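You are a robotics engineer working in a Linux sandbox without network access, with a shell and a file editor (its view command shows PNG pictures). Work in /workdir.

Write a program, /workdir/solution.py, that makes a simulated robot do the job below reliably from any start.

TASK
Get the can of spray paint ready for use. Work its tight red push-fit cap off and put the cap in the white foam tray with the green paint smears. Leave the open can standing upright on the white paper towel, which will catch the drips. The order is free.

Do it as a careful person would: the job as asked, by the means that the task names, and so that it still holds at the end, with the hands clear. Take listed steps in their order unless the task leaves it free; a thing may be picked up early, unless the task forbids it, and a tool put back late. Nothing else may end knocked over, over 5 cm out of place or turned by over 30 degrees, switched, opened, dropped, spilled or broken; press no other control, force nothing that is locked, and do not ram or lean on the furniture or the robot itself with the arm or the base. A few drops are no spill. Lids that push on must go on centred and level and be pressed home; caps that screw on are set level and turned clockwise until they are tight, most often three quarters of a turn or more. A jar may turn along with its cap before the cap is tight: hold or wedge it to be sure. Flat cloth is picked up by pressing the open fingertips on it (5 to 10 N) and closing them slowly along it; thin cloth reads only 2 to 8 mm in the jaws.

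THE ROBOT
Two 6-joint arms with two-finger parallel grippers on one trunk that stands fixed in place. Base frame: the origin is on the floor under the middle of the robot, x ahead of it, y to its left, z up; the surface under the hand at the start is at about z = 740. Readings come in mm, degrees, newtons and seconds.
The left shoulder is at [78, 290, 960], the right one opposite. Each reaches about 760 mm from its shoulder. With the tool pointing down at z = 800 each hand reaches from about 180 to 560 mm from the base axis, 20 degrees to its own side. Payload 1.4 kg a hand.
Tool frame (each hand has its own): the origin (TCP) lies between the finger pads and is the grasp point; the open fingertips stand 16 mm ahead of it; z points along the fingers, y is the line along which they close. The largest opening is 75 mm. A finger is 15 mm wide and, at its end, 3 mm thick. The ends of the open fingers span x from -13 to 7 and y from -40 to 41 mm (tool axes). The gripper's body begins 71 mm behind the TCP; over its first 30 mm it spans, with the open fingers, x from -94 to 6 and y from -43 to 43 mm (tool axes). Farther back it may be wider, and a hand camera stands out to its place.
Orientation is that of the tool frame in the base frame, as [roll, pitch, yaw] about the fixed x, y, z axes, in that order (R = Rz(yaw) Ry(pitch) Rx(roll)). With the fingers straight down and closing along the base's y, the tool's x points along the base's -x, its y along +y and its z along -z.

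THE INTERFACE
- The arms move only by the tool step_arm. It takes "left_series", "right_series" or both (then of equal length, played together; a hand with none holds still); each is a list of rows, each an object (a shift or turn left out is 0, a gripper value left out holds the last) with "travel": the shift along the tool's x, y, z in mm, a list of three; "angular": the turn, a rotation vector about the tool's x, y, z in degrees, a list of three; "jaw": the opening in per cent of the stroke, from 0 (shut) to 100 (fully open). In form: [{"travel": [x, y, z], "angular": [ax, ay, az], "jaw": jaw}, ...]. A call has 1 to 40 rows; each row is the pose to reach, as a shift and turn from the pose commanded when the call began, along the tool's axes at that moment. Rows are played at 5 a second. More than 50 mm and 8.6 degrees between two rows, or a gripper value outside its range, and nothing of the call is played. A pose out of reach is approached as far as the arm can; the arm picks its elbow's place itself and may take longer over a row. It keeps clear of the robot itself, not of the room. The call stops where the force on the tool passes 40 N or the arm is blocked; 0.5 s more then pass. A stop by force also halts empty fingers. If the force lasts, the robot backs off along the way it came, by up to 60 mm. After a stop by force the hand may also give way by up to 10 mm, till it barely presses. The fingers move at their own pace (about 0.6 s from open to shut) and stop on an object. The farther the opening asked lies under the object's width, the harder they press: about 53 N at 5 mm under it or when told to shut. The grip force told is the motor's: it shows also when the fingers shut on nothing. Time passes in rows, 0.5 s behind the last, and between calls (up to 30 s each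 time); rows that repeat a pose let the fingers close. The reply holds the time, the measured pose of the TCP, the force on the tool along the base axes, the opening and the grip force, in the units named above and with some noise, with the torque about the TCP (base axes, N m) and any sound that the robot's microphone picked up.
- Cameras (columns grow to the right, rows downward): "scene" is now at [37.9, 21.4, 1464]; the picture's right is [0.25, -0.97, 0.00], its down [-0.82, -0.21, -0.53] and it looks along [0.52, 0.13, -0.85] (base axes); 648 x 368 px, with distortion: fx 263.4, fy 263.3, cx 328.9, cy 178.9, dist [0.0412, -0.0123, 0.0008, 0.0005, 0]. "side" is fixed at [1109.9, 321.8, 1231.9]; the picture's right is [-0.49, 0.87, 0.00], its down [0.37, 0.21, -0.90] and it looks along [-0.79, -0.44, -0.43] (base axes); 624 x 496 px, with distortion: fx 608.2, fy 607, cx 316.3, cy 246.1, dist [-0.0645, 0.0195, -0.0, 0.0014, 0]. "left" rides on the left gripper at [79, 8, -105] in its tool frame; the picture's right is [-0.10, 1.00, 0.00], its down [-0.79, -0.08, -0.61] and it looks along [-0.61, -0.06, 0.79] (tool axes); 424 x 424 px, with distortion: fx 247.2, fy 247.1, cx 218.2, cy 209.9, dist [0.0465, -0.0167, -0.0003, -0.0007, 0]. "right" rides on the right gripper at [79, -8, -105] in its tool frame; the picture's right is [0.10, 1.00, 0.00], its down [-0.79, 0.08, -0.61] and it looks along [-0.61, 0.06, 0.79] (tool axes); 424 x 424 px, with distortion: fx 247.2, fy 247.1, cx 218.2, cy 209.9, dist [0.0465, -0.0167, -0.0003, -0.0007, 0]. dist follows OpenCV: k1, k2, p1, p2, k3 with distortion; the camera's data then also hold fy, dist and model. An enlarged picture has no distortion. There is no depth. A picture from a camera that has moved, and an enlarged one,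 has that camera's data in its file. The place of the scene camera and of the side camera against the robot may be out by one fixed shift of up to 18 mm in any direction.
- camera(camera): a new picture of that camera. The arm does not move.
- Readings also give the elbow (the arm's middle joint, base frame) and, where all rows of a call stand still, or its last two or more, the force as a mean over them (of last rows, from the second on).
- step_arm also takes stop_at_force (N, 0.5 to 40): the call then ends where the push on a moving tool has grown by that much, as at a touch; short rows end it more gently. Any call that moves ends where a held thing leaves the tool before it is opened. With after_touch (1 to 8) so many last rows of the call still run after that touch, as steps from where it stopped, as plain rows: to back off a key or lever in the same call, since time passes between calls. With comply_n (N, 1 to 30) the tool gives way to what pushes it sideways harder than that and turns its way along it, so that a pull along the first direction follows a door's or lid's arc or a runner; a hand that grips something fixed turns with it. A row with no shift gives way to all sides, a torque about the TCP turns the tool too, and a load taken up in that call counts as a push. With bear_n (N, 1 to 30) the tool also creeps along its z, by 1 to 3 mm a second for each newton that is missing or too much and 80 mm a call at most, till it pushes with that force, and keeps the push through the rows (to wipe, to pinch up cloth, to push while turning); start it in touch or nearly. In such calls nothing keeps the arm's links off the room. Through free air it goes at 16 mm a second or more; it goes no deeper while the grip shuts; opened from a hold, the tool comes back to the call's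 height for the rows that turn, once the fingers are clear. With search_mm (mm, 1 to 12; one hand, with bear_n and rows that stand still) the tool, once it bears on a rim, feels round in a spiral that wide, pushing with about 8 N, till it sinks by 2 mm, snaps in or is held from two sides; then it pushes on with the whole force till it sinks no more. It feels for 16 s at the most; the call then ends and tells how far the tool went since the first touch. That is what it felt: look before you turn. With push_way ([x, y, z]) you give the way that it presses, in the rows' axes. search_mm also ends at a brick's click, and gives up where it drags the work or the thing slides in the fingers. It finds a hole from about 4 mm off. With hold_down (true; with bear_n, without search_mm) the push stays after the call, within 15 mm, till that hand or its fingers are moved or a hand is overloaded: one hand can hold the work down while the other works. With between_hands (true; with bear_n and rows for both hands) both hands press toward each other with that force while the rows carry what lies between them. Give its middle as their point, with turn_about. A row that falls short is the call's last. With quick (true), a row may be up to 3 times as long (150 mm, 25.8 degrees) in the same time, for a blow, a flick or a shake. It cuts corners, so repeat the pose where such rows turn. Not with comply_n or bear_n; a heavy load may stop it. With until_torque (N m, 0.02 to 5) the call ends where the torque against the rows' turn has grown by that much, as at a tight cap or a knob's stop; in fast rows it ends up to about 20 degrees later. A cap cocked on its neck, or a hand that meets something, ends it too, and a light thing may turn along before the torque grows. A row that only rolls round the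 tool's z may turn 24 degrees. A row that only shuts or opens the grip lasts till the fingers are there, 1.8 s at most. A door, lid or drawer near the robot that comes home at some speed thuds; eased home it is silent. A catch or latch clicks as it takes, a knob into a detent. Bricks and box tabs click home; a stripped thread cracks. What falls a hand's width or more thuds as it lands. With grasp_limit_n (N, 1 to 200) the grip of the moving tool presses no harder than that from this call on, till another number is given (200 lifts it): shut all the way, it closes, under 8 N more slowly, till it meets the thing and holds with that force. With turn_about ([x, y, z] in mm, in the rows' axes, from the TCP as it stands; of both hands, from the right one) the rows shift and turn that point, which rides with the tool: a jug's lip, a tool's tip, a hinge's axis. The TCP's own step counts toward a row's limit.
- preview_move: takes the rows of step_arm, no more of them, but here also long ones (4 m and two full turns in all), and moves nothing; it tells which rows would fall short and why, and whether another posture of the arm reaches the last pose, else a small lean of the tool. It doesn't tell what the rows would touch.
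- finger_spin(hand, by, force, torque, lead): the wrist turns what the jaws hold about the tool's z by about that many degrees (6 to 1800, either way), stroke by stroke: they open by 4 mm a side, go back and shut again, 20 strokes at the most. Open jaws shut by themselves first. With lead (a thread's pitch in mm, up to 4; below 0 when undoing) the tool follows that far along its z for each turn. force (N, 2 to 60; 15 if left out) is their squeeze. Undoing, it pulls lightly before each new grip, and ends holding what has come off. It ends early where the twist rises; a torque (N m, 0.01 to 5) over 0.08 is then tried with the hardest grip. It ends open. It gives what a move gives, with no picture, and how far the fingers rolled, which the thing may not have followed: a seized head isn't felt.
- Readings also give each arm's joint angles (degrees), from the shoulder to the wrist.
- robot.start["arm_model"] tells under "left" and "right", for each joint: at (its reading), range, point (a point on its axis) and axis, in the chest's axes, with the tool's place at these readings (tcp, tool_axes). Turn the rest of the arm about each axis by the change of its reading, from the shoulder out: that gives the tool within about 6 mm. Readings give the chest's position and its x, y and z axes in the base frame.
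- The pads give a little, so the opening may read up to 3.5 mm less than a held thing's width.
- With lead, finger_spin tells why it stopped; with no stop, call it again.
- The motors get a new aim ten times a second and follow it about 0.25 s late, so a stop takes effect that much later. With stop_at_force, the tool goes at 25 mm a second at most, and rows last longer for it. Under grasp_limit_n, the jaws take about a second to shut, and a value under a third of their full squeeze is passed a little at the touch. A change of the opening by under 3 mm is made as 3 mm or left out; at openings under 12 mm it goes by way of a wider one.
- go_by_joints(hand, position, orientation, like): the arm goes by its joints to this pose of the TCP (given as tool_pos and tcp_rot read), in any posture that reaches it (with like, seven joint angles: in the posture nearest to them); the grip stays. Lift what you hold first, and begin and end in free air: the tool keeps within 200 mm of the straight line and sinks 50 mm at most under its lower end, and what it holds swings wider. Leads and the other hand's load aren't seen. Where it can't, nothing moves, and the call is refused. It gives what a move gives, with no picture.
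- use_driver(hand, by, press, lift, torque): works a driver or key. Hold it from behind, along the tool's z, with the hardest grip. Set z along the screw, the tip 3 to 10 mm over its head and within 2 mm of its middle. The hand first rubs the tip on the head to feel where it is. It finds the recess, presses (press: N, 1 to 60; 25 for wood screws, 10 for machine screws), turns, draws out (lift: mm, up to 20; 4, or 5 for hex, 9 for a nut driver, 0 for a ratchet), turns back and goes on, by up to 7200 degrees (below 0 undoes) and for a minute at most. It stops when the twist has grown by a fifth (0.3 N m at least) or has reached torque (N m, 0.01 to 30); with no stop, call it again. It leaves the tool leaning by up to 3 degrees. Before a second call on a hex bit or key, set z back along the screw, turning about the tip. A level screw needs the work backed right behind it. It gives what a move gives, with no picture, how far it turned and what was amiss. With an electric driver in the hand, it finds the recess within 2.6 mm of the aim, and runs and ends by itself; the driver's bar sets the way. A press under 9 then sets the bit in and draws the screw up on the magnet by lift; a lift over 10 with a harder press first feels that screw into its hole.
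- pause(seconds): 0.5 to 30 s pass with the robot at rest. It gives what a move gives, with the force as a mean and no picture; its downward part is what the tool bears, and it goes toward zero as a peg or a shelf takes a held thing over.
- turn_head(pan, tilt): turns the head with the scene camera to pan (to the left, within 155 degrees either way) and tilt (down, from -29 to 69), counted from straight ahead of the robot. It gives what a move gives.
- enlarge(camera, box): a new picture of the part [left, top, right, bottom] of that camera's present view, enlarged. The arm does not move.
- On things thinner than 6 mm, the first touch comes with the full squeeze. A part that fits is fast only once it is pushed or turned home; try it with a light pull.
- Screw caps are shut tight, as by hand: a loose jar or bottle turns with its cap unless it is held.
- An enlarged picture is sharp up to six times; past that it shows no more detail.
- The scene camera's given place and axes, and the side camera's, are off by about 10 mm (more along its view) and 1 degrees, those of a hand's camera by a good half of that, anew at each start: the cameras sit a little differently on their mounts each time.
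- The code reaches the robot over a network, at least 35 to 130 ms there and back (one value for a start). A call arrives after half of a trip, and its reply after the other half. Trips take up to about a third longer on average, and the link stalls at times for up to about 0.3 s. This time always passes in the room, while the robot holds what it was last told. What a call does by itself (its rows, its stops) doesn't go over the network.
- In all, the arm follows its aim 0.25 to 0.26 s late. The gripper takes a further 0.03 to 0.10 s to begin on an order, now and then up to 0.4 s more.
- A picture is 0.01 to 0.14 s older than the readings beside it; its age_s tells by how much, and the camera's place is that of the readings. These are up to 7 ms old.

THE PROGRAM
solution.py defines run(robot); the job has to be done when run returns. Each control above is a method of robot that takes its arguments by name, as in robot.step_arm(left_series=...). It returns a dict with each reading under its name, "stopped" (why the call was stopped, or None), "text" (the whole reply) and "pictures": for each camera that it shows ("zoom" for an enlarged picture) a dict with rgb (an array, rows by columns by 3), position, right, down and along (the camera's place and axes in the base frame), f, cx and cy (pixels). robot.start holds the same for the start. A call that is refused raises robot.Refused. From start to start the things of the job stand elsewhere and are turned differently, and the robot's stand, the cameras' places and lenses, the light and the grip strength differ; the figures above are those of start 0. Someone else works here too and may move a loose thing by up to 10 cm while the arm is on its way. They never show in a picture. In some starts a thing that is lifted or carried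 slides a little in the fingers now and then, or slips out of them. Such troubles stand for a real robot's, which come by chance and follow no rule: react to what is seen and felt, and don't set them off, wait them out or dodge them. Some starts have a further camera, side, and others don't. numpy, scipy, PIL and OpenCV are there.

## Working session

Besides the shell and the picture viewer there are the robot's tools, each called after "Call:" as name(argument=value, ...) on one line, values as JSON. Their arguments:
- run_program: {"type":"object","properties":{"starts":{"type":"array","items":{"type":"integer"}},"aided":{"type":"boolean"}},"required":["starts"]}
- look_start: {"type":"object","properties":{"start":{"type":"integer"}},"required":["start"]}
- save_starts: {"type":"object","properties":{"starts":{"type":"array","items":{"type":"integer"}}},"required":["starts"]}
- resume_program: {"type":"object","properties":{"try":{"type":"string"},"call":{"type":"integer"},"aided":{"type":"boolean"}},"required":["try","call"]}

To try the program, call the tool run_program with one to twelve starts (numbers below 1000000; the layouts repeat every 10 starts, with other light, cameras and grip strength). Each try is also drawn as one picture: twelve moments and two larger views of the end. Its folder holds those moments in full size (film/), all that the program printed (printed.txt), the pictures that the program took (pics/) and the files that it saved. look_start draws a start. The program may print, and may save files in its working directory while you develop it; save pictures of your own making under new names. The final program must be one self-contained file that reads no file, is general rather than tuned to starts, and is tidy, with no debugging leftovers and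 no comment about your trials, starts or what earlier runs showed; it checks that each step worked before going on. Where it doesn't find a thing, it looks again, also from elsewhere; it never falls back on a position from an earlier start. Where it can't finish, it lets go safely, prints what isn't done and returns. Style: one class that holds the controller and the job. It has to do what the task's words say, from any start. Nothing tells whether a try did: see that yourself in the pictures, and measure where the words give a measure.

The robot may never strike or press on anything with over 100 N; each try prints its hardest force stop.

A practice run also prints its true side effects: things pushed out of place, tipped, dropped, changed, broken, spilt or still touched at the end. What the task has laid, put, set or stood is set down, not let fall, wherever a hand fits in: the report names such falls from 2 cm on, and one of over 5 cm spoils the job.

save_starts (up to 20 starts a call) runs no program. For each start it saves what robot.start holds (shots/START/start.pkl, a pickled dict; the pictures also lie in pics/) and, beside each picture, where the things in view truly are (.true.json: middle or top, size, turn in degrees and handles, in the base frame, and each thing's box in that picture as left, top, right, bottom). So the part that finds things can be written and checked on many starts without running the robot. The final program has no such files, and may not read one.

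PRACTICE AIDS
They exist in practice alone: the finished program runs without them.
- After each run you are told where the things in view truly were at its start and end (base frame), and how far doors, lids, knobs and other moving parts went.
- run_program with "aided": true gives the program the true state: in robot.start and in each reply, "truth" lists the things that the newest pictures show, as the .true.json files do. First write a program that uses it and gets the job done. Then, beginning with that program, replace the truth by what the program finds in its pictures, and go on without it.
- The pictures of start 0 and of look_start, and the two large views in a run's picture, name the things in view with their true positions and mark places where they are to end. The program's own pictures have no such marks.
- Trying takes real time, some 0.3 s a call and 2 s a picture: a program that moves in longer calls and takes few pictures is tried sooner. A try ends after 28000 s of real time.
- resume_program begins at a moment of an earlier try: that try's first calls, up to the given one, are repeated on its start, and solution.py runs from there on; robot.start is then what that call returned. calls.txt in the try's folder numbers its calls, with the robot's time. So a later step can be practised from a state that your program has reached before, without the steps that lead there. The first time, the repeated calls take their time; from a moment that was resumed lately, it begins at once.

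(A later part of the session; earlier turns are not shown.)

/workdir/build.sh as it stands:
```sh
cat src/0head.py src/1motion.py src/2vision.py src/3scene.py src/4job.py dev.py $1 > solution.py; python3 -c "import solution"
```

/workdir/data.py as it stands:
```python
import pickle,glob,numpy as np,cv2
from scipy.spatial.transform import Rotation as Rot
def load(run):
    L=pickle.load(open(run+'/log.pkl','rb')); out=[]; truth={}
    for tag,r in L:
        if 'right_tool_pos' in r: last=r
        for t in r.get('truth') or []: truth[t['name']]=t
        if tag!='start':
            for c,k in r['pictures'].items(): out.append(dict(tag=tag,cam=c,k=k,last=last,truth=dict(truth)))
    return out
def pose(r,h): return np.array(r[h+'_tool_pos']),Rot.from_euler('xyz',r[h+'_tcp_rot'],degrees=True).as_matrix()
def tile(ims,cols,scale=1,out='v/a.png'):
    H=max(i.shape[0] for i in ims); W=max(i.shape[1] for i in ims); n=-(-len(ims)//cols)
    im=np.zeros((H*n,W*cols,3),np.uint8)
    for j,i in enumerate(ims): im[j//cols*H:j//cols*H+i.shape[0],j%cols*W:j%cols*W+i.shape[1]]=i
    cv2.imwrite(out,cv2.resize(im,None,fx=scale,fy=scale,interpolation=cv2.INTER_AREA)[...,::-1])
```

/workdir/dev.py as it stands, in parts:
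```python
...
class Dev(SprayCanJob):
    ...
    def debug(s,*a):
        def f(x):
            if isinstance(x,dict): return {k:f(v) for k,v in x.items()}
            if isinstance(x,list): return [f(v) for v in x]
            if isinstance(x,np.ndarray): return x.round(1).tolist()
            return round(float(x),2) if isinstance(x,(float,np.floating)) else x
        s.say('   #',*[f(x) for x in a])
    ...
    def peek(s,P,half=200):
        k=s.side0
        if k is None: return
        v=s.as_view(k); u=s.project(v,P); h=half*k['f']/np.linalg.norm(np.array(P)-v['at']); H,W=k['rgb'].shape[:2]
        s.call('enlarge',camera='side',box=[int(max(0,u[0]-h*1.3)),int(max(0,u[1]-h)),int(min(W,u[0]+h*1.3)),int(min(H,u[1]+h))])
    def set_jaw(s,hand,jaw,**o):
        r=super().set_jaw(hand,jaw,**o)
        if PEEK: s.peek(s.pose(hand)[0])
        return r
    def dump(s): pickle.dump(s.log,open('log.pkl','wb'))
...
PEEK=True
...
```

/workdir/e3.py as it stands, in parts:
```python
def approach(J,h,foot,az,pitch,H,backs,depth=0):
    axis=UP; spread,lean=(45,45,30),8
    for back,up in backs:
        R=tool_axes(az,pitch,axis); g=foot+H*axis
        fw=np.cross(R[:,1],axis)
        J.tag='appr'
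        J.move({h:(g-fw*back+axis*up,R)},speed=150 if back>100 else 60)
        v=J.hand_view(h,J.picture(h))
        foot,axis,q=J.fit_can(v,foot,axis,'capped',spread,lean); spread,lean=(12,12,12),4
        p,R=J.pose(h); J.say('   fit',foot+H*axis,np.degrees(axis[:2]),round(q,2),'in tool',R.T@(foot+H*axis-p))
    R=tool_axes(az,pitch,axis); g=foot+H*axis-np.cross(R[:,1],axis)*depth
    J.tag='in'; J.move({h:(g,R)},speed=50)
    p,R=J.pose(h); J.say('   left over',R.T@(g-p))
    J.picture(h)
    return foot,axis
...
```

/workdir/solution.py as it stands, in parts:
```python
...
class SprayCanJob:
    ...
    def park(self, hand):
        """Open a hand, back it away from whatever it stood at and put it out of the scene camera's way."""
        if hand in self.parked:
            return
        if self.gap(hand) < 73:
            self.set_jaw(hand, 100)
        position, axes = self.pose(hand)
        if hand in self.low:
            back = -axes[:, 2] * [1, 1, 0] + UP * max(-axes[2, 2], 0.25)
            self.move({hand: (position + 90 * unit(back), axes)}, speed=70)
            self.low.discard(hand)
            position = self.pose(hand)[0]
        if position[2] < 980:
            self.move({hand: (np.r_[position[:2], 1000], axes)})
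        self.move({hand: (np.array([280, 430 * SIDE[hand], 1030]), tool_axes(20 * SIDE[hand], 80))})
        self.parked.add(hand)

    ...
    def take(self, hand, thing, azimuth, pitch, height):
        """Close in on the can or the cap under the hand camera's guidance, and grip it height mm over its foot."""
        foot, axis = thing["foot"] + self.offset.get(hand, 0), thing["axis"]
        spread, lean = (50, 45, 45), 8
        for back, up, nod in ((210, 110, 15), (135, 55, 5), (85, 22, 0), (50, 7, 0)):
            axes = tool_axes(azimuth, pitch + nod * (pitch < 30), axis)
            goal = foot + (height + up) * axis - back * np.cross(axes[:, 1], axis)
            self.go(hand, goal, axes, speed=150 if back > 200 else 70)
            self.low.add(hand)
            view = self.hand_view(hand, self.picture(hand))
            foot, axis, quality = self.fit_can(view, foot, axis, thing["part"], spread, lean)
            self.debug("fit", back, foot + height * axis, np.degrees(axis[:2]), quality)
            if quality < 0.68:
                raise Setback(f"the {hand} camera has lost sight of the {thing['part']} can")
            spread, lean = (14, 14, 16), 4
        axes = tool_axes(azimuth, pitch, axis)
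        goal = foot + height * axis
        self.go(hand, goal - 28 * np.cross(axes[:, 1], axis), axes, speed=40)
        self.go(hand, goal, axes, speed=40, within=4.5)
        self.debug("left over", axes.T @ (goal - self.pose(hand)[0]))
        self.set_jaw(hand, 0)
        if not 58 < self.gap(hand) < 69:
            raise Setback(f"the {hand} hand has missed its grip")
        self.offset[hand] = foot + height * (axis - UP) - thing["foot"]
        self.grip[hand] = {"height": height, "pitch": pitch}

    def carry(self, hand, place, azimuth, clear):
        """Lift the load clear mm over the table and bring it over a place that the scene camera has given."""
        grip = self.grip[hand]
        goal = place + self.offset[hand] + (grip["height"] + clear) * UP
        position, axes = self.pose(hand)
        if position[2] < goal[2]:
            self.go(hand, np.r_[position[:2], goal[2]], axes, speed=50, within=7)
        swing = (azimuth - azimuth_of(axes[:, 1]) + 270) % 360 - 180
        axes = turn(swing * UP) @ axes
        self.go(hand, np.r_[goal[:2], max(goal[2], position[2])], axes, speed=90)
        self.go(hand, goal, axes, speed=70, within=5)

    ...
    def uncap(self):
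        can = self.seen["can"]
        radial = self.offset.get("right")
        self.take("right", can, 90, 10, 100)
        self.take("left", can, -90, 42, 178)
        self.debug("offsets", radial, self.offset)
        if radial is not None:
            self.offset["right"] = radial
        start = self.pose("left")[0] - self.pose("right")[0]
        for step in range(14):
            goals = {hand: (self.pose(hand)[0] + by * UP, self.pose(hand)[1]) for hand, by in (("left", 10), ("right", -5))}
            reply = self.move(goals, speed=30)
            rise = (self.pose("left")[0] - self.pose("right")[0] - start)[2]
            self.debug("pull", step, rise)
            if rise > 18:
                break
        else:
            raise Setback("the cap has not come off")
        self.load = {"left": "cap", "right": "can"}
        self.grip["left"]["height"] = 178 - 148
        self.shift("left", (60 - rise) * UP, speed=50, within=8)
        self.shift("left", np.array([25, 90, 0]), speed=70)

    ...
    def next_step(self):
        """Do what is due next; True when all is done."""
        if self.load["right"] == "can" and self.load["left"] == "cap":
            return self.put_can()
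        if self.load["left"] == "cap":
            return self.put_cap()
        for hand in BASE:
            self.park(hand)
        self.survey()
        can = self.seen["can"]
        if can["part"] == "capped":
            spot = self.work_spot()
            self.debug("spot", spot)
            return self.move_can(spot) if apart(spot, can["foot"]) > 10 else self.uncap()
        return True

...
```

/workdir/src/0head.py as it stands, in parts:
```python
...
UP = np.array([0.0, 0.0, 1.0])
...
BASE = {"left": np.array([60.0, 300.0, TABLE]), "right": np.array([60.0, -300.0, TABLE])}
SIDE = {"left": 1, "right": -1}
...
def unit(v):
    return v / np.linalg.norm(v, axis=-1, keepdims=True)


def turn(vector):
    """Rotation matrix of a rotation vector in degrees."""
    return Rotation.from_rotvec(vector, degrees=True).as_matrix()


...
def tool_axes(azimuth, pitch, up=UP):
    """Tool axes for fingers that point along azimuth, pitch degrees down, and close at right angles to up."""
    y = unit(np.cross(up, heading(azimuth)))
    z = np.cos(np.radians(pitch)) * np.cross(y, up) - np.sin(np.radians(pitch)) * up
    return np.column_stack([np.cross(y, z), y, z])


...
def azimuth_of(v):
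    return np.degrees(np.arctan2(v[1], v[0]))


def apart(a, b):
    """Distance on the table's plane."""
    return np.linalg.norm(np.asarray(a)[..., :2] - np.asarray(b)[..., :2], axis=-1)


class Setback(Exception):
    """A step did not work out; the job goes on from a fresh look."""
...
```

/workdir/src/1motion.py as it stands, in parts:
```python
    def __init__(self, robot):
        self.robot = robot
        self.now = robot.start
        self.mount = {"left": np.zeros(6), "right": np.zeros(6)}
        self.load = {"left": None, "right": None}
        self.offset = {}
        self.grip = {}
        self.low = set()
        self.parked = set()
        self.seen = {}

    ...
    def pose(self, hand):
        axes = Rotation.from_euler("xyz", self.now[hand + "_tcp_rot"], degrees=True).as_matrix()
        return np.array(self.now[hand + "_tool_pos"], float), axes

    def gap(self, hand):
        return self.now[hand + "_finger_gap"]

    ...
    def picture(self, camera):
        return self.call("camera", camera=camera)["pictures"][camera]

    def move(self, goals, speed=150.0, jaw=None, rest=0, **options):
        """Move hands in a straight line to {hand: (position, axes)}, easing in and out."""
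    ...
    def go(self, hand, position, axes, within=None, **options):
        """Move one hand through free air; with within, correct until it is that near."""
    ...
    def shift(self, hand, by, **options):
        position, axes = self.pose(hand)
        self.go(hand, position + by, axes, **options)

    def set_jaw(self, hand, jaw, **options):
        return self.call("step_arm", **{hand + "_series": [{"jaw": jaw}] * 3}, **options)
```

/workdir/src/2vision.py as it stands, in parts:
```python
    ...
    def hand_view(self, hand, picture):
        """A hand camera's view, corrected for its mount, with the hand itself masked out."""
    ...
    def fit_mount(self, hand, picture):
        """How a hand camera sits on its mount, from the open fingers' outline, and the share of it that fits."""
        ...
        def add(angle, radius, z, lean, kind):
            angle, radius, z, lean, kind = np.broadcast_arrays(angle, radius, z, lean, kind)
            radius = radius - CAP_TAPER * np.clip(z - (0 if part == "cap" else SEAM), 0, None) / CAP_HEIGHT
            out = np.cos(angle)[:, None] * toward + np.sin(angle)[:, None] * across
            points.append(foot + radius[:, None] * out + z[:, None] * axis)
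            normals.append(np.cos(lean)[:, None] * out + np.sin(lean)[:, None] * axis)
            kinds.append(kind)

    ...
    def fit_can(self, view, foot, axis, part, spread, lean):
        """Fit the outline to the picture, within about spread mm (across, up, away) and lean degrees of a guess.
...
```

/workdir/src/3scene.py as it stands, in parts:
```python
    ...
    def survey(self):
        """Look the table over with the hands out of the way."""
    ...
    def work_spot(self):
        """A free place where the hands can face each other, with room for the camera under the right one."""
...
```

```bash
cd /workdir; R=$(ls -d runs/* | tail -1); cat $R/res.txt | sed 's/\.0//g'; sed -n 20,42p $R/dev.txt | grep -v camera | cut -c1-120
```

```text
held (array([652., -87., 863.]), 3, 29, array([659., -88., 742.]))
0 35 38 [ 6.  2. -4.] err [ 0.  -1.4 -0.1] tilt 2 0 moved [-3.  0. -1.] spun 0 towel [0. 0. 0.] hand [-0. -0. -0.]
1 35 39 [ 4.  2. -3.] err [ 0. -1.  0.] tilt 2 0 moved [ 5.  2. -1.] spun 0 towel [ 1.  0. -1.] hand [-1.  0. -2.]
2 35 39 [ 5.  1. -2.] err [-0.1 -0.5 -0. ] tilt 0 0 moved [0. 0. 0.] spun -1 towel [0. 0. 0.] hand [-1.  0. -2.]
3 35 59 [ 8.  3. -3.] err [-0.2 -0.2 -0.1] tilt 15 14 moved [5. 0. 0.] spun 19 towel [-1. -1. -1.] hand [-2. -3. -8.]
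4 35 39 [ 4.  2. -4.] err [-0.1 -0.7 -0.1] tilt 11 1 moved [23. 10. -4.] spun -4 towel [ 5.  0. -1.] hand [-3. -0. -4.]
5 35 43 [ 7.  0. -3.] err [-0.3 -1.3 -0.1] tilt 0 0 moved [1. 0. 0.] spun 0 towel [0. 0. 0.] hand [-2.  0. -2.]
6 35 38 [ 4.  0. -2.] err [ 0.1 -0.8 -0.1] tilt 1 0 moved [ 1.  0. -1.] spun 0 towel [1. 0. 0.] hand [-1.  0. -2.]
7 35 39 [ 4.  1. -4.] err [ 0.  -0.4  0. ] tilt 1 0 moved [1. 1. 0.] spun 0 towel [0. 0. 0.] hand [-2.  0. -4.]
8 45 47 [ 5.  2. -3.] err [-0.2 -1.  -0.2] tilt 2 0 moved [ 2.  1. -1.] spun 0 towel [0. 0. 0.] hand [-2. -1. -5.]
9 45 46 [ 4.  2. -2.] err [-0.1 -0.7 -0.1] tilt 1 0 moved [2. 1. 0.] spun 0 towel [0. 0. 1.] hand [-4. -1. -7.]
10 45 46 [ 3.  1. -3.] err [-0.1 -0.4 -0.1] tilt 1 0 moved [2. 0. 0.] spun 0 towel [0. 0. 1.] hand [-3. -1. -5.]
11 45 48 [ 4.  2. -2.] err [ 0.  0. -0.] tilt 0 0 moved [1. 0. 0.] spun 0 towel [0. 0. 0.] hand [-4. -1. -8.]
12 45 48 [ 2.  1. -4.] err [ 0.  -0.1  0.1] tilt 0 0 moved [0. 0. 0.] spun 0 towel [0. 0. 0.] hand [-2. -1. -7.]
13 45 47 [ 4.  0. -3.] err [ 0.  -0.9 -0.1] tilt 1 0 moved [ 1.  0. -1.] spun 0 towel [0. 0. 0.] hand [-3. -1. -5.]
14 45 48 [ 4.  0. -4.] err [ 0.  -0.7  0. ] tilt 1 0 moved [ 1.  1. -1.] spun 0 towel [0. 0. 0.] hand [-2. -0. -6.]
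15 45 48 [ 1.  1. -2.] err [-0.1 -0.1  0.1] tilt 0 0 moved [1. 0. 0.] spun 0 towel [0. 0. 0.] hand [ -5.  -1. -11.]
20  t 135.4 | R [643.7 -93.5 860.2] [ 164.   76. -177.] F[ 4.  2. -8.] g64.4/50 
21  t 136.8 | R [648.2 -89.1 878.9] [156.  80. 176.] F[ 0. -0. -5.] g64.4/50 
22  t 137.8 | R [650.9 -91.8 883.1] [154.  81. 173.] F[-2. -1. -2.] g64.4/50 
23  t 139.0 | R [670.1 -81.3 898.2] [144.  84. 163.] F[-8. -3.  0.] g64.4/50 
24  t 140.2 | R [670.6 -80.4 889.2] [153.  82. 172.] F[-6. -3. -2.] g64.4/50 
25  t 141.4 | R [670.1 -81.7 875. ] [156.  81. 175.] F[-5. -3. -2.] g64.4/50 
26  t 142.6 | R [670.9 -81.2 866. ] [153.  82. 172.] F[-5. -2. -2.] g64.4/50 
27  t 143.7 | R [672.2 -79.3 859.3] [151.  82. 170.] F[-6. -1. -1.] g64.4/50 
28  t 144.9 | R [674.4 -80.6 859.6] [146.  83. 165.] F[-5. -2.  1.] g64.4/50 
29  t 146.1 | R [673.8 -79.  858.8] [146.  83. 165.] F[-6. -2.  2.] g64.4/49 
30  t 147.3 | R [673.8 -79.3 858.8] [145.  83. 164.] F[ 3.  0. -2.] g64.4/50 
31  t 148.5 | R [674.2 -80.4 858. ] [146.  83. 165.] F[ 1.  0. -0.] g64.4/50 
32  t 149.4 | R [672.9 -81.2 858.2] [149.  83. 168.] F[ 4.  2. -3.] g64.4/50 
34 set_jaw/set_jaw t 150.9 | R [672.  -81.2 856.4] [150.  82. 169.] F[ 4.  1. -2.] g75.0/0 
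36  t 152.0 | R [674.1 -79.9 856.5] [154.  81. 173.] F[-2. -1. -3.] g75.0/0 
37  t 153.0 | R [679.6 -78.9 863.6] [152.  82. 171.] F[-5. -2.  1.] g75.0/0 
38  t 154.0 | R [679.8 -79.4 863.5] [152.  82. 171.] F[-2. -0.  2.] g75.0/0 
39 set_jaw/set_jaw t 155.3 | R [679.9 -79.8 863.8] [152.  82. 171.] F[-3. -1.  2.] g64.2/50 
40  t 156.7 | R [673.5 -81.7 867.6] [ 163.   77. -178.] F[ 3.  2. -5.] g64.2/50 
41  t 158.1 | R [672.8 -82.1 869.3] [ 162.   78. -179.] F[ 5.  2. -6.] g64.2/50 
42  t 159.3 | R [677.4 -78.3 890.7] [154.  81. 173.] F[ 3.  0. -5.] g64.2/50 
```

```bash
cd /workdir; R=runs/012_start1; python3 - <<'E'
from data import *
L=pickle.load(open('runs/012_start1/log.pkl','rb'))
S=[r for t,r in L[1:] if 'side' in r.get('pictures',{})]
ims=[]
for i,r in enumerate(S):
    T={t['name']:t for t in r['truth']}; c=T['spray can']; w=T['stained paper towel']
    if i%2==1: print(i//2,c['centre'],c['tilt'],w['centre'],[v for k,v in w.items() if 'corner' in k or 'open' in k])
    if i in(1,5,7,8,9,10,11,31):
        k=r['pictures']['side']; ims.append(cv2.resize(k['rgb'][170:400,170:400],None,fx=2,fy=2,interpolation=cv2.INTER_CUBIC))
tile(ims,4,1)
E
sed -n 66,100p $R/dev.txt | grep -v camera | cut -c1-100
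```

```text
66  t 185.1 | R [658.2 -91.  863. ] [147.  83. 166.] F[-7. -3.  2.] g64.4/50 
67  t 186.3 | R [659.1 -92.6 862.8] [145.  83. 165.] F[-4. -1.  3.] g64.4/50 
68  t 187.5 | R [658.7 -90.8 862.7] [145.  83. 164.] F[ 3.  0. -2.] g64.4/50 
69  t 189.2 | R [660.5 -85.6 882.2] [106.  84. 127.] F[-1.  0.  1.] g68.5/50 
70  t 190.6 | R [655.  -90.9 881.9] [152.  82. 172.] F[ 8.  3. -3.] g68.3/49 
72 set_jaw/set_jaw t 192.0 | R [652.7 -93.5 874.3] [159.  81. 178.] F[ 3.  1. -1.] g75.0/0 
74  t 193.9 | R [ 583.2 -116.4  866.9] [ 162.   79. -179.] F[ 4.  2. -3.] g75.0/0 
75  t 194.9 | R [ 592.  -112.1  867.6] [156.  82. 174.] F[-3. -1.  3.] g75.0/0 
76  t 195.8 | R [ 596.2 -109.3  863.7] [155.  82. 173.] F[-6. -2.  5.] g75.0/0 
77  t 196.8 | R [ 595.  -105.9  862.3] [155.  82. 174.] F[-2. -0.  3.] g75.0/0 
78  t 198.8 | R [656.4 -76.7 862.3] [154.  82. 173.] F[-8. -2.  3.] g75.0/0 
79  t 199.8 | R [657.5 -77.6 862.3] [153.  81. 174.] F[-4. -1.  3.] g75.0/0 
80  t 200.8 | R [659.2 -78.1 862.5] [153.  82. 173.] F[-7. -1.  3.] g75.0/0 
81 set_jaw/set_jaw t 202.2 | R [661.  -75.7 867.4] [143.  82. 163.] F[-0. -0.  2.] g62.8/50 
82  t 203.6 | R [653.7 -84.1 864.8] [ 167.   76. -175.] F[ 5.  2. -8.] g62.8/50 
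83  t 204.9 | R [656.9 -81.6 876.8] [ 164.   78. -178.] F[ 1.  0. -7.] g62.8/50 
84  t 206.1 | R [660.9 -78.4 897. ] [154.  82. 173.] F[ 5.  1. -8.] g62.8/50 
85  t 207.7 | R [ 644.4 -117.   890.1] [149.  82. 169.] F[ 5.  2. -6.] g62.8/50 
86  t 208.7 | R [ 644.8 -115.9  892.1] [147.  82. 167.] F[ 1.  1. -4.] g62.8/50 
87  t 209.9 | R [ 645.  -116.7  888.9] [149.  82. 169.] F[-4. -0. -1.] g62.8/50 
88  t 211.1 | R [ 644.4 -117.4  875.6] [154.  81. 173.] F[-3. -0. -2.] g62.8/50 
89  t 212.2 | R [ 646.8 -116.   868.2] [152.  82. 171.] F[-2. -1.  1.] g62.8/50 
90  t 213.4 | R [ 648.2 -115.6  868.4] [145.  84. 164.] F[-4. -2.  1.] g62.8/49 
91  t 214.6 | R [ 648.3 -115.9  868.1] [146.  84. 165.] F[-1. -0. -1.] g62.8/50 
92  t 215.8 | R [ 648.6 -116.2  867.5] [146.  84. 165.] F[-2.  0. -0.] g62.8/51 
93  t 217.0 | R [ 648.4 -115.7  867.6] [146.  83. 165.] F[ 5.  2. -2.] g62.8/50 
94  t 218.0 | R [ 646.6 -117.2  866.8] [151.  82. 170.] F[ 4.  2. -4.] g62.8/50 
96 set_jaw/set_jaw t 219.4 | R [ 643.6 -117.7  862.3] [155.  81. 174.] F[ 3.  1. -1.] g74.8/0 
98  t 221.3 | R [ 576.2 -141.   857.9] [157.  80. 176.] F[ 4.  2. -2.] g74.8/0 
99  t 222.5 | R [ 596.8 -133.5  870. ] [149.  83. 169.] F[-3. -0.  2.] g74.8/0 
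100  t 223.5 | R [ 595.4 -133.5  858.1] [153.  82. 172.] F[-2. -1.  3.] g74.8/0 Traceback (most recent call last):
  File "<stdin>", line 2, in <module>
FileNotFoundError: [Errno 2] No such file or directory: 'runs/012_start1/log.pkl'
```

View /workdir/v/a.png

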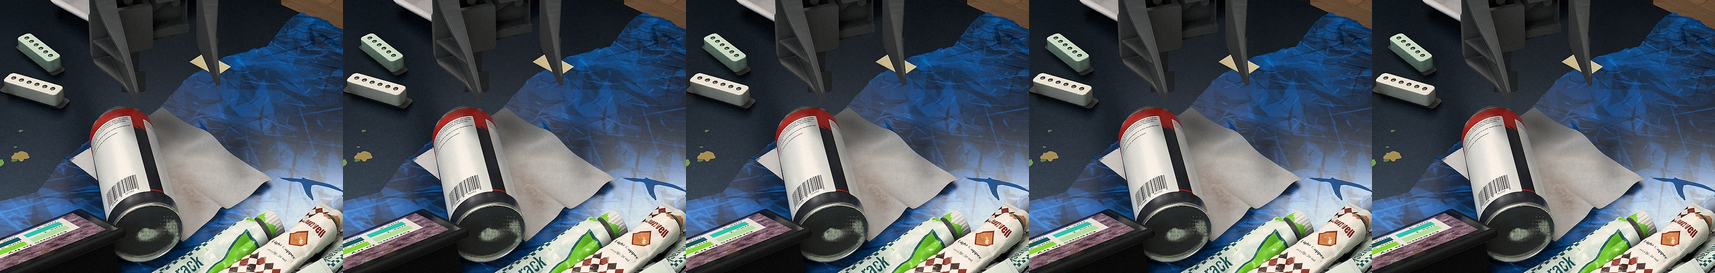

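```bash
cd /workdir; python3 - <<'E'
from data import *
F=sorted(glob.glob('runs/012_start1/pics/*_side.png')); F=[f for f in F if '/000_' not in f]; print(len(F))
ims=[cv2.resize(cv2.imread(F[i])[...,::-1][150:380,170:400],None,fx=2,fy=2,interpolation=cv2.INTER_CUBIC) for i in(1,5,7,8,9,10,11,31)]
tile(ims,4,1)
E
grep "camera side" runs/012_start1/dev.txt | sed -e "s/'//g" -e 's/( tray[^)]*), //' -e 's/, (lid.*//' -e 's/camera side//' | awk 'NR%2==0' | tr '\n' ' '
```

```text
33
15   [(y can, [656, -86, 831], 2), (towel, [663, -87, 741], None) 33   [(y can, [671, -79, 831], 2), (towel, [655, -90, 742], None) 53   [(y can, [653, -86, 830], 0), (towel, [653, -91, 741], None) 71   [(y can, [652, -79, 835], 15), (towel, [636, -116, 744], None) 95   [(y can, [636, -116, 834], 11), (towel, [635, -137, 744], None) 116   [(y can, [651, -145, 830], 0), (towel, [633, -137, 745], None) 136   [(y can, [645, -139, 831], 1), (towel, [626, -135, 745], None) 155   [(y can, [628, -133, 830], 1), (towel, [625, -135, 745], None) 173   [(y can, [628, -136, 831], 2), (towel, [620, -131, 746], None) 191   [(y can, [616, -137, 830], 1), (towel, [613, -133, 745], None) 208   [(y can, [612, -139, 830], 1), (towel, [613, -133, 745], None) 226   [(y can, [617, -140, 830], 0), (towel, [606, -135, 746], None) 245   [(y can, [610, -128, 830], 0), (towel, [603, -135, 745], None) 264   [(y can, [614, -130, 831], 1), (towel, [596, -125, 743], None) 282   [(y can, [606, -132, 831], 1), (towel, [594, -125, 744], None) 301   [(y can, [592, -118, 830], 0), (towel, [591, -124, 743], None) 
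```

View /workdir/v/a.png

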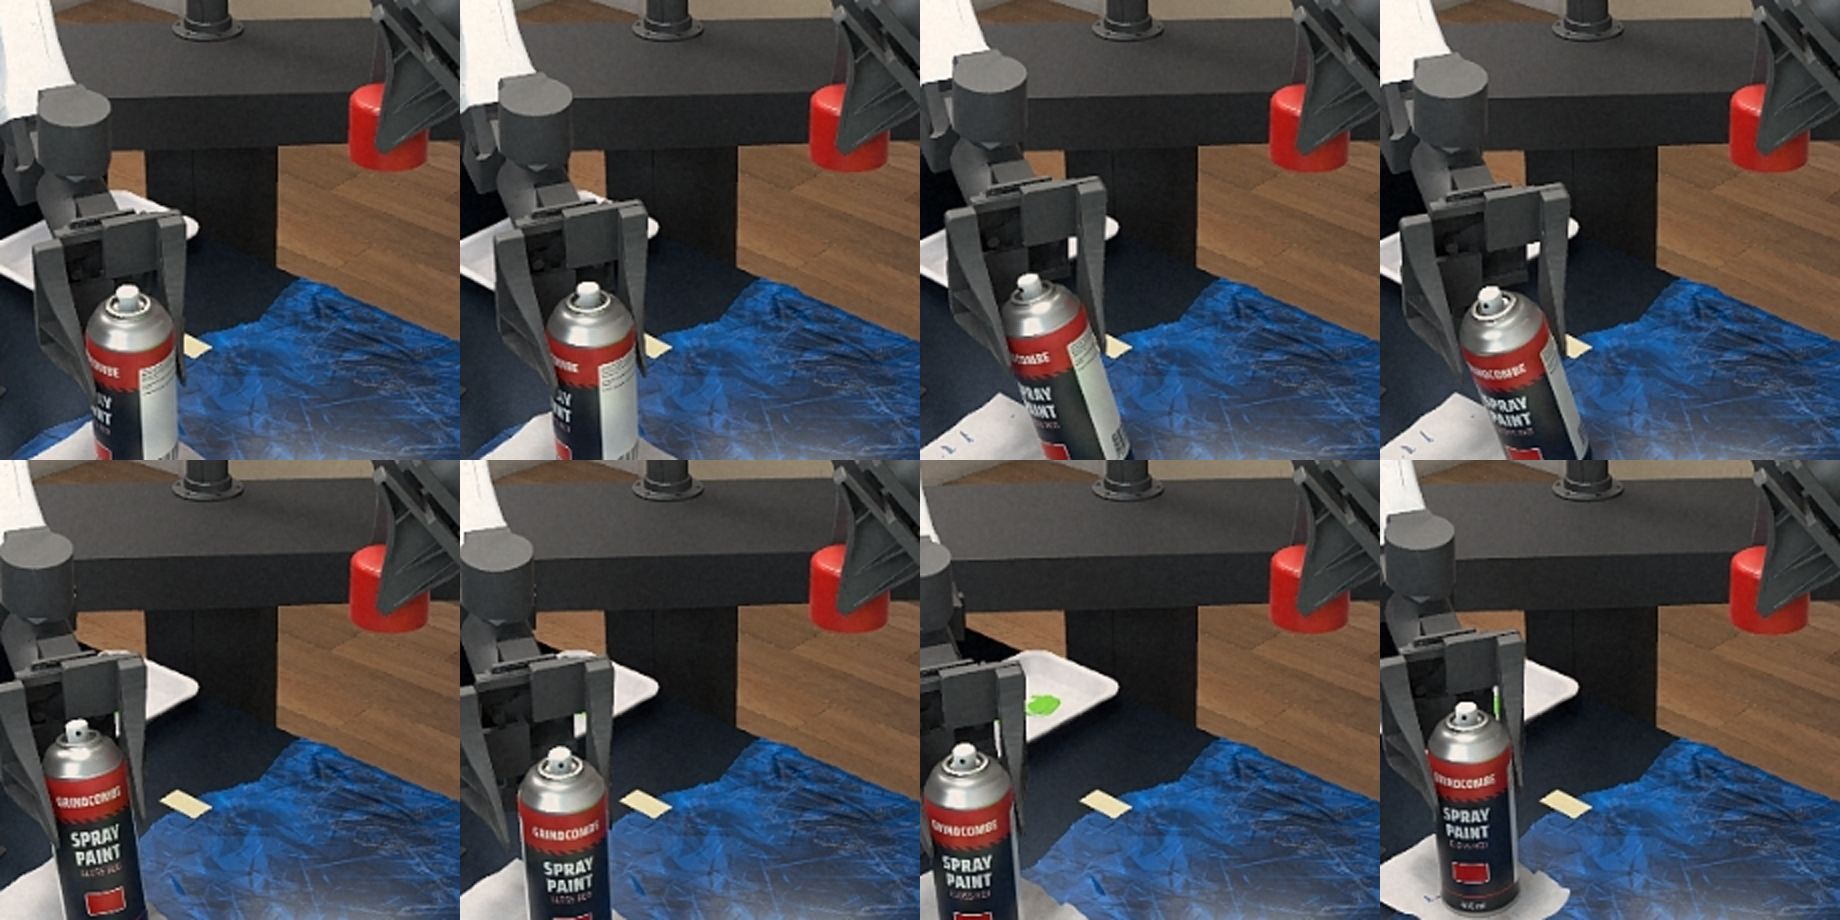

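```bash
cd /workdir; cat > ev.py <<'E'
import re,sys,numpy as np
for run in sys.argv[1:]:
    pg=None; pt=None; pc=None; hist=[]
    for l in open(run+'/dev.txt'):
        m=re.search(r'^(\d+) (\S*) t ([\d.]+) \| R \[(.*?)\] \[(.*?)\] F\[(.*?)\] g([\d.]+)/(\d+)',l)
        if m:
            g,f=float(m[7]),int(m[8])
            if f>3 and pg and abs(g-pg)>0.4: print(run,'gap jump',l[:110].strip())
            pg=g if f>3 else None; hist.append(m[1])
        m=re.search(r"can', (\[.*?\]), (\d+).*towel', (\[.*?\])",l)
        if m:
            c,t=np.array(eval(m[1])),np.array(eval(m[3]))
            if pt is not None and np.linalg.norm(t-pt)>6: print(run,l.split()[0],'towel jump',t-pt,'tilt',m[2])
            pt=t
E
python3 ev.py runs/011_start1 runs/012_start1; sed -n 12,30p runs/011_start1/dev.txt | grep -v camera | cut -c1-100
```

```text
runs/011_start1 24 towel jump [-7 -3  0] tilt 2
runs/011_start1 97 towel jump [-7 -4  0] tilt 2
runs/011_start1 159 towel jump [-7 -4  0] tilt 5
runs/011_start1 234 towel jump [-6 -3  0] tilt 3
runs/011_start1 gap jump 248 set_jaw/set_jaw t 389.1 | R [ 600.1 -127.5  861. ] [144.  88. 164.] F[-3. -0.  1.] g64.9/7
runs/011_start1 gap jump 263 set_jaw/set_jaw t 405.4 | R [ 603.4 -117.8  858.8] [150.  89. 170.] F[-4. -2.  1.] g65.1/7
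runs/011_start1 gap jump 278 set_jaw/set_jaw t 422.2 | R [ 596.8 -116.4  856.4] [139.  89. 159.] F[-3. -1. -0.] g65.1/7
runs/011_start1 gap jump 294 set_jaw/set_jaw t 439.7 | R [ 585.  -122.9  860.5] [74. 89. 94.] F[-3.  0.  1.] g65.1/7
runs/011_start1 gap jump 309 set_jaw/set_jaw t 456.3 | R [ 591.6 -135.6  858.7] [113.  89. 132.] F[-2. -1.  1.] g65.1/7
runs/011_start1 gap jump 339 set_jaw/set_jaw t 490.1 | R [ 592.7 -130.3  855.3] [143.  89. 163.] F[-2. -0.  1.] g64.9/7
runs/011_start1 340 towel jump [-6 -2  0] tilt 3
runs/011_start1 373 towel jump [-7 -3  0] tilt 3
runs/011_start1 391 towel jump [-7 -4  0] tilt 3
runs/011_start1 gap jump 488  t 658.0 | R [ 559.1 -149.6  861.3] [ 174.   88. -166.] F[-3. -1. -0.] g65.1/51
runs/011_start1 492 towel jump [ 0 13 -1] tilt 4
runs/012_start1 33 towel jump [-8 -3  1] tilt 2
runs/012_start1 gap jump 69  t 189.2 | R [660.5 -85.6 882.2] [106.  84. 127.] F[-1.  0.  1.] g68.5/50
runs/012_start1 71 towel jump [-17 -25   3] tilt 15
runs/012_start1 95 towel jump [  0 -20   1] tilt 11
runs/012_start1 116 towel jump [-7  0  2] tilt 0
runs/012_start1 136 towel jump [-7  2  0] tilt 1
runs/012_start1 173 towel jump [-5  4  1] tilt 2
runs/012_start1 191 towel jump [-7 -2 -1] tilt 1
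runs/012_start1 226 towel jump [-7 -2  0] tilt 0
runs/012_start1 264 towel jump [-7 10 -2] tilt 1
12  t 127.0 | R [667.8 -85.6 857.3] [ 167.   86. -173.] F[-2. -0. -1.] g74.5/0 
13 set_jaw/set_jaw t 128.4 | R [668.2 -85.6 858.1] [ 168.   86. -173.] F[-1.  0.  1.] g64.4/50 
14  t 130.0 | R [659.7 -89.2 862.5] [ 175.   80. -166.] F[  9.   4. -10.] g64.4/50 
15  t 131.2 | R [660.4 -83.4 876.2] [ 172.   83. -168.] F[ 3.  1. -4.] g64.4/50 
16  t 132.2 | R [660.6 -80.7 882.5] [ 170.   85. -170.] F[ 3.  1. -7.] g64.4/50 
17  t 133.4 | R [661.5 -80.2 885.9] [ 167.   86. -173.] F[-0. -1. -3.] g64.4/50 
18  t 134.6 | R [660.9 -79.2 882.5] [ 167.   86. -173.] F[-2. -1. -2.] g64.4/50 
19  t 135.7 | R [660.8 -78.5 870.9] [ 168.   86. -172.] F[-5. -2. -2.] g64.4/50 
20  t 136.9 | R [661.7 -78.  864.6] [ 168.   86. -172.] F[-4. -2. -1.] g64.4/50 
21  t 138.1 | R [663.  -77.7 859.2] [ 166.   86. -174.] F[-4. -2. -0.] g64.4/50 
22  t 139.3 | R [665.8 -77.1 859.1] [160.  87. 180.] F[-6. -2.  0.] g64.4/50 
23  t 140.5 | R [668.  -76.1 859.5] [144.  88. 164.] F[-4. -2. -0.] g64.4/50 
25 set_jaw/set_jaw t 141.9 | R [672.9 -75.2 876.9] [20. 87. 40.] F[-1. -1.  1.] g75.0/0 
27  t 143.4 | R [672.8 -75.8 854.5] [ 167.   86. -173.] F[ 3.  1. -3.] g75.0/0 
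28 set_jaw/set_jaw t 144.8 | R [673.1 -76.1 854.6] [ 166.   86. -175.] F[ 0.  1. -0.] g64.4/50 
29  t 146.4 | R [663.7 -79.7 858.9] [ 174.   79. -166.] F[ 6.  3. -8.] g64.4/50 
30  t 147.8 | R [646.5 -84.3 876.7] [ 171.   84. -169.] F[ 6.  1. -7.] g64.4/50 
```

```bash
cd /workdir; cat > src/4job.py <<'E'
    # ---------------------------------------------------------------- taking and setting down

    def park(self, hand):
        """Open a hand, back it away from whatever it stood at and put it out of the scene camera's way."""
        if hand in self.parked:
            return
        if self.load[hand]:
            self.set_down(hand)
        if self.gap(hand) < 73:
            self.set_jaw(hand, 100)
        position, axes = self.pose(hand)
        if hand in self.low:
            back = -axes[:, 2] * [1, 1, 0] + UP * max(-axes[2, 2], 0.2)
            self.move({hand: (position + 90 * unit(back), axes)}, speed=70)
            self.low.discard(hand)
            position = self.pose(hand)[0]
        if position[2] < 980:
            self.move({hand: (np.r_[position[:2], 1000], axes)})
        self.move({hand: (np.array([280, 430 * SIDE[hand], 1030]), tool_axes(20 * SIDE[hand], 80))})
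        self.parked.add(hand)

    def calibrate(self, hand):
        for _ in range(3):
            mount, quality = self.fit_mount(hand, self.picture(hand))
            self.debug("mount", mount, quality)
            if quality > 0.7:
                self.mount[hand] = mount
                return
            position, axes = self.pose(hand)
            self.go(hand, position, axes @ turn([0, 0, 20]))

    def take(self, hand, thing, azimuth, pitch, height):
        """Close in on the can or the cap under the hand camera's guidance, and grip it height mm over its foot."""
        foot, axis = thing["foot"], thing["axis"]
        far = (210, 110, 15) if pitch < 30 else (170, 90, 0)
        for back, up, nod in (far, (130, 55, 0), (85, 22, 0), (50, 7, 0)):
            axes = tool_axes(azimuth, pitch + nod, axis)
            goal = foot + (height + up) * axis - back * np.cross(axes[:, 1], axis)
            self.go(hand, goal, axes, speed=150 if back > 150 else 70)
            self.low.add(hand)
            view = self.hand_view(hand, self.picture(hand))
            spread, lean = ((50, 45, 45), 9) if back > 150 else ((35, 25, 30), 6) if back > 100 else ((16, 14, 16), 4)
            foot, axis, quality = self.fit_can(view, foot, axis, thing["part"], spread, lean)
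            self.debug("fit", back, foot + height * axis, np.degrees(axis[:2]), quality)
            if quality < 0.68:
                raise Setback(f"the {hand} camera has lost sight of the {thing['part']} can")
        axes = tool_axes(azimuth, pitch, axis)
        goal = foot + height * axis
        self.go(hand, goal - 28 * np.cross(axes[:, 1], axis), axes, speed=40)
        self.go(hand, goal, axes, speed=40, within=4.5)
        self.debug("left over", axes.T @ (goal - self.pose(hand)[0]))
        self.set_jaw(hand, 0)
        if not 58 < self.gap(hand) < 69:
            raise Setback(f"the {hand} hand has missed its grip")
        self.grip[hand] = {"height": height, "pitch": pitch, "azimuth": azimuth}
        aslant = abs(azimuth - azimuth_of(foot - BASE[hand]))
        if aslant < self.bias.get(hand, {}).get("aslant", 180) + 10:
            self.bias[hand] = {"aslant": aslant, "shift": goal - height * UP - thing["foot"],
                               "plumb": turn(-azimuth * UP) @ axis}
        self.debug("bias", goal - height * UP - thing["foot"], np.degrees(turn(-azimuth * UP) @ axis)[:2])

    def plumb_axes(self, hand):
        """The tool axes that hold the load upright."""
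        grip = self.grip[hand]
        return tool_axes(grip["azimuth"], grip["pitch"], turn(grip["azimuth"] * UP) @ self.bias[hand]["plumb"])

    def carry(self, hand, place, clear):
        """Lift the load clear mm over the table and bring it over a place that the scene camera has given."""
        grip = self.grip[hand]
        goal = place + self.bias[hand]["shift"] + (grip["height"] + clear) * UP
        position, axes = self.pose(hand)
        if self.load[hand] != "cap":
            top = position + clear * UP
            self.go(hand, top + 15 * UP, axes @ turn([0, -3, 0]), speed=60)
            self.go(hand, top, axes, speed=60, within=7)
        grip["azimuth"] = azimuth_of(place - BASE[hand])
        self.go(hand, np.r_[goal[:2], max(goal[2], position[2])], self.plumb_axes(hand), speed=90)
        self.go(hand, goal, self.plumb_axes(hand), speed=70, within=5)

    def set_down(self, hand):
        """Lower the load until the hand stops following and the table has taken its weight, and let go."""
        x, y, z = self.pose(hand)[0]
        weight = 10 if self.load[hand] == "cap" else 26
        lag, followed = 0.0, False
        for _ in range(30):
            self.go(hand, np.array([x, y, z - 10]), self.plumb_axes(hand), speed=50)
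            sunk, z = z - self.pose(hand)[0][2], self.pose(hand)[0][2]
            lag = 0.0 if sunk > 5 else lag + 10 - sunk
            followed = followed or sunk > 5
            if lag > weight + (0 if followed else 30):
                break
        self.debug("down", lag, followed)
        self.set_jaw(hand, 100)
        self.load[hand] = None

    # ---------------------------------------------------------------- the steps of the job

    def move_can(self, place):
        can = self.seen["can"]
        hand = "right" if apart(can["foot"], BASE["right"]) < max(775, apart(can["foot"], BASE["left"])) else "left"
        self.take(hand, can, azimuth_of(can["foot"] - BASE[hand]), 10, 108)
        self.load[hand] = can["part"]
        self.carry(hand, place, 32)
        self.set_down(hand)

    def uncap(self):
        can = self.seen["can"]
        self.take("right", can, 90, 10, 100)
        self.take("left", can, -90, 42, 178)
        start = self.pose("left")[0] - self.pose("right")[0]
        for step in range(14):
            goals = {hand: (self.pose(hand)[0] + by * UP, self.pose(hand)[1]) for hand, by in (("left", 10), ("right", -4))}
            self.move(goals, speed=30)
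            rise = (self.pose("left")[0] - self.pose("right")[0] - start)[2]
            self.debug("pull", step, rise)
            if rise > 18:
                break
        else:
            raise Setback("the cap has not come off")
        self.load["left"] = "cap"
        self.grip["left"]["height"] = 178 - 148
        self.shift("left", (60 - rise) * UP, speed=50, within=8)
        self.shift("left", np.array([25, 90, 0]), speed=70)
        self.load["right"] = "open"

    def towel_place(self):
        towel = self.seen["towel"]
        away = towel["middle"] - BASE["right"]
        along = towel["axes"][0] * np.sign(towel["axes"][0] @ away)
        return towel["middle"] - along * np.clip(np.linalg.norm(away) - 720, 0, 30)

    def put_can(self):
        self.carry("right", self.towel_place(), 32)
        self.set_down("right")

    def put_cap(self):
        self.park("right")
        place = self.seen["tray"]["middle"]
        self.carry("left", place - 120 * unit(place - BASE["left"]), 110)
        self.picture("left")
        self.carry("left", place, 45)
        self.picture("left")
        self.set_down("left")

    def lies_on(self, name, support, slack):
        if name not in self.seen:
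            return False
        support = self.seen[support]
        self.debug("on", name, support["axes"] @ (self.seen[name]["foot"] - support["middle"]))
        return np.all(np.abs(support["axes"] @ (self.seen[name]["foot"] - support["middle"])) < slack)

    def next_step(self):
        """Do what is due next; True when all is done."""
        if self.load["right"] == "open":
            return self.put_can()
        if self.load["left"] == "cap":
            return self.put_cap()
        for hand in BASE:
            self.park(hand)
        self.survey()
        can = self.seen["can"]
        if can["part"] == "capped":
            spot = self.work_spot()
            self.debug("spot", spot)
            return self.move_can(spot) if apart(spot, can["foot"]) > 10 else self.uncap()
        self.lies_on("cap", "tray", [50, 25])
        if not self.lies_on("can", "towel", [58, 33]):
            return self.move_can(self.towel_place())
        return True

    def run(self):
        for hand in BASE:
            self.park(hand)
            self.calibrate(hand)
        setbacks = 0
        for _ in range(12):
            try:
                if self.next_step():
                    return
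            except Setback as setback:
                print(setback)
                self.debug("SETBACK", setback)
                setbacks += 1
                if setbacks > 2:
                    return
E
sed -i 's/        self.offset = {}/        self.bias = {}/' src/1motion.py
python3 - <<'E'
s=open('/workdir/dev.py').read()
s=s.replace('''        r=super().set_jaw(hand,jaw,**o)
        if PEEK: s.peek(s.pose(hand)[0])
''','''        if PEEK and jaw and s.load[hand]: s.peek(s.pose(hand)[0]-[0,0,40])
        r=super().set_jaw(hand,jaw,**o)
        if PEEK: s.peek(s.pose(hand)[0]-[0,0,40])
''')
open('/workdir/dev.py','w').write(s)
E
cat > summ.py <<'E'
import re,sys,glob,os,numpy as np
for run in sys.argv[1:]:
    print('==',run); prev={}; last=None
    for l in open(run+'/dev.txt'):
        l=l.rstrip()
        if 'SETBACK' in l or 'Error' in l or '# on' in l or 'gap jump' in l: print('  ',l.strip()[:200])
        m=re.search(r'# fit (\d+) .* ([\d.]+)$',l)
        if m and float(m[2])<0.8: print('   low',last[:40],m[1],m[2])
        if 'heard' in l or 'stop' in l or 'left the' in l: print('  ',l.split('|')[0],re.sub(r'.*g[\d.]+/\d+','',l)[:160])
        m=re.search(r'^(\d+) (\S*) (?:camera|enlarge|turn_head) \S+ (\[.*\])',l)
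        if m:
            T={n:(np.array(c),t) for n,c,t in eval(m[3])}
            for n in(' tray','towel'):
                if n in T and n in prev and np.linalg.norm(T[n][0]-prev[n][0])>5: print('  ',m[1],m[2],n,'moved',T[n][0]-prev[n][0])
            if 'y can' in T and 'y can' in prev and ('take' in m[2] or 'survey' in m[2]) and np.linalg.norm(T['y can'][0]-prev['y can'][0])>6: print('  ',m[1],m[2],'can moved',T['y can'][0]-prev['y can'][0],T['y can'][1])
            if 'set_down' in m[2]:
                n='lid' if 'put_cap' in m[2] else 'y can'; ref={'put_cap':' tray','put_can':'towel'}.get(m[2].split('/')[0])
                if n in T: print('  ',m[1],m[2].split('/')[0],T[n][0]-(T.get(ref,prev.get(ref))[0] if ref else 0),'tilt',T[n][1])
            prev.update(T)
        if l[0]!=' ': last=l
    print('   end',last.split('[')[0],{k:(v[0].tolist(),v[1]) for k,v in prev.items()})
E
sh build.sh
```

```text
(no output)
```

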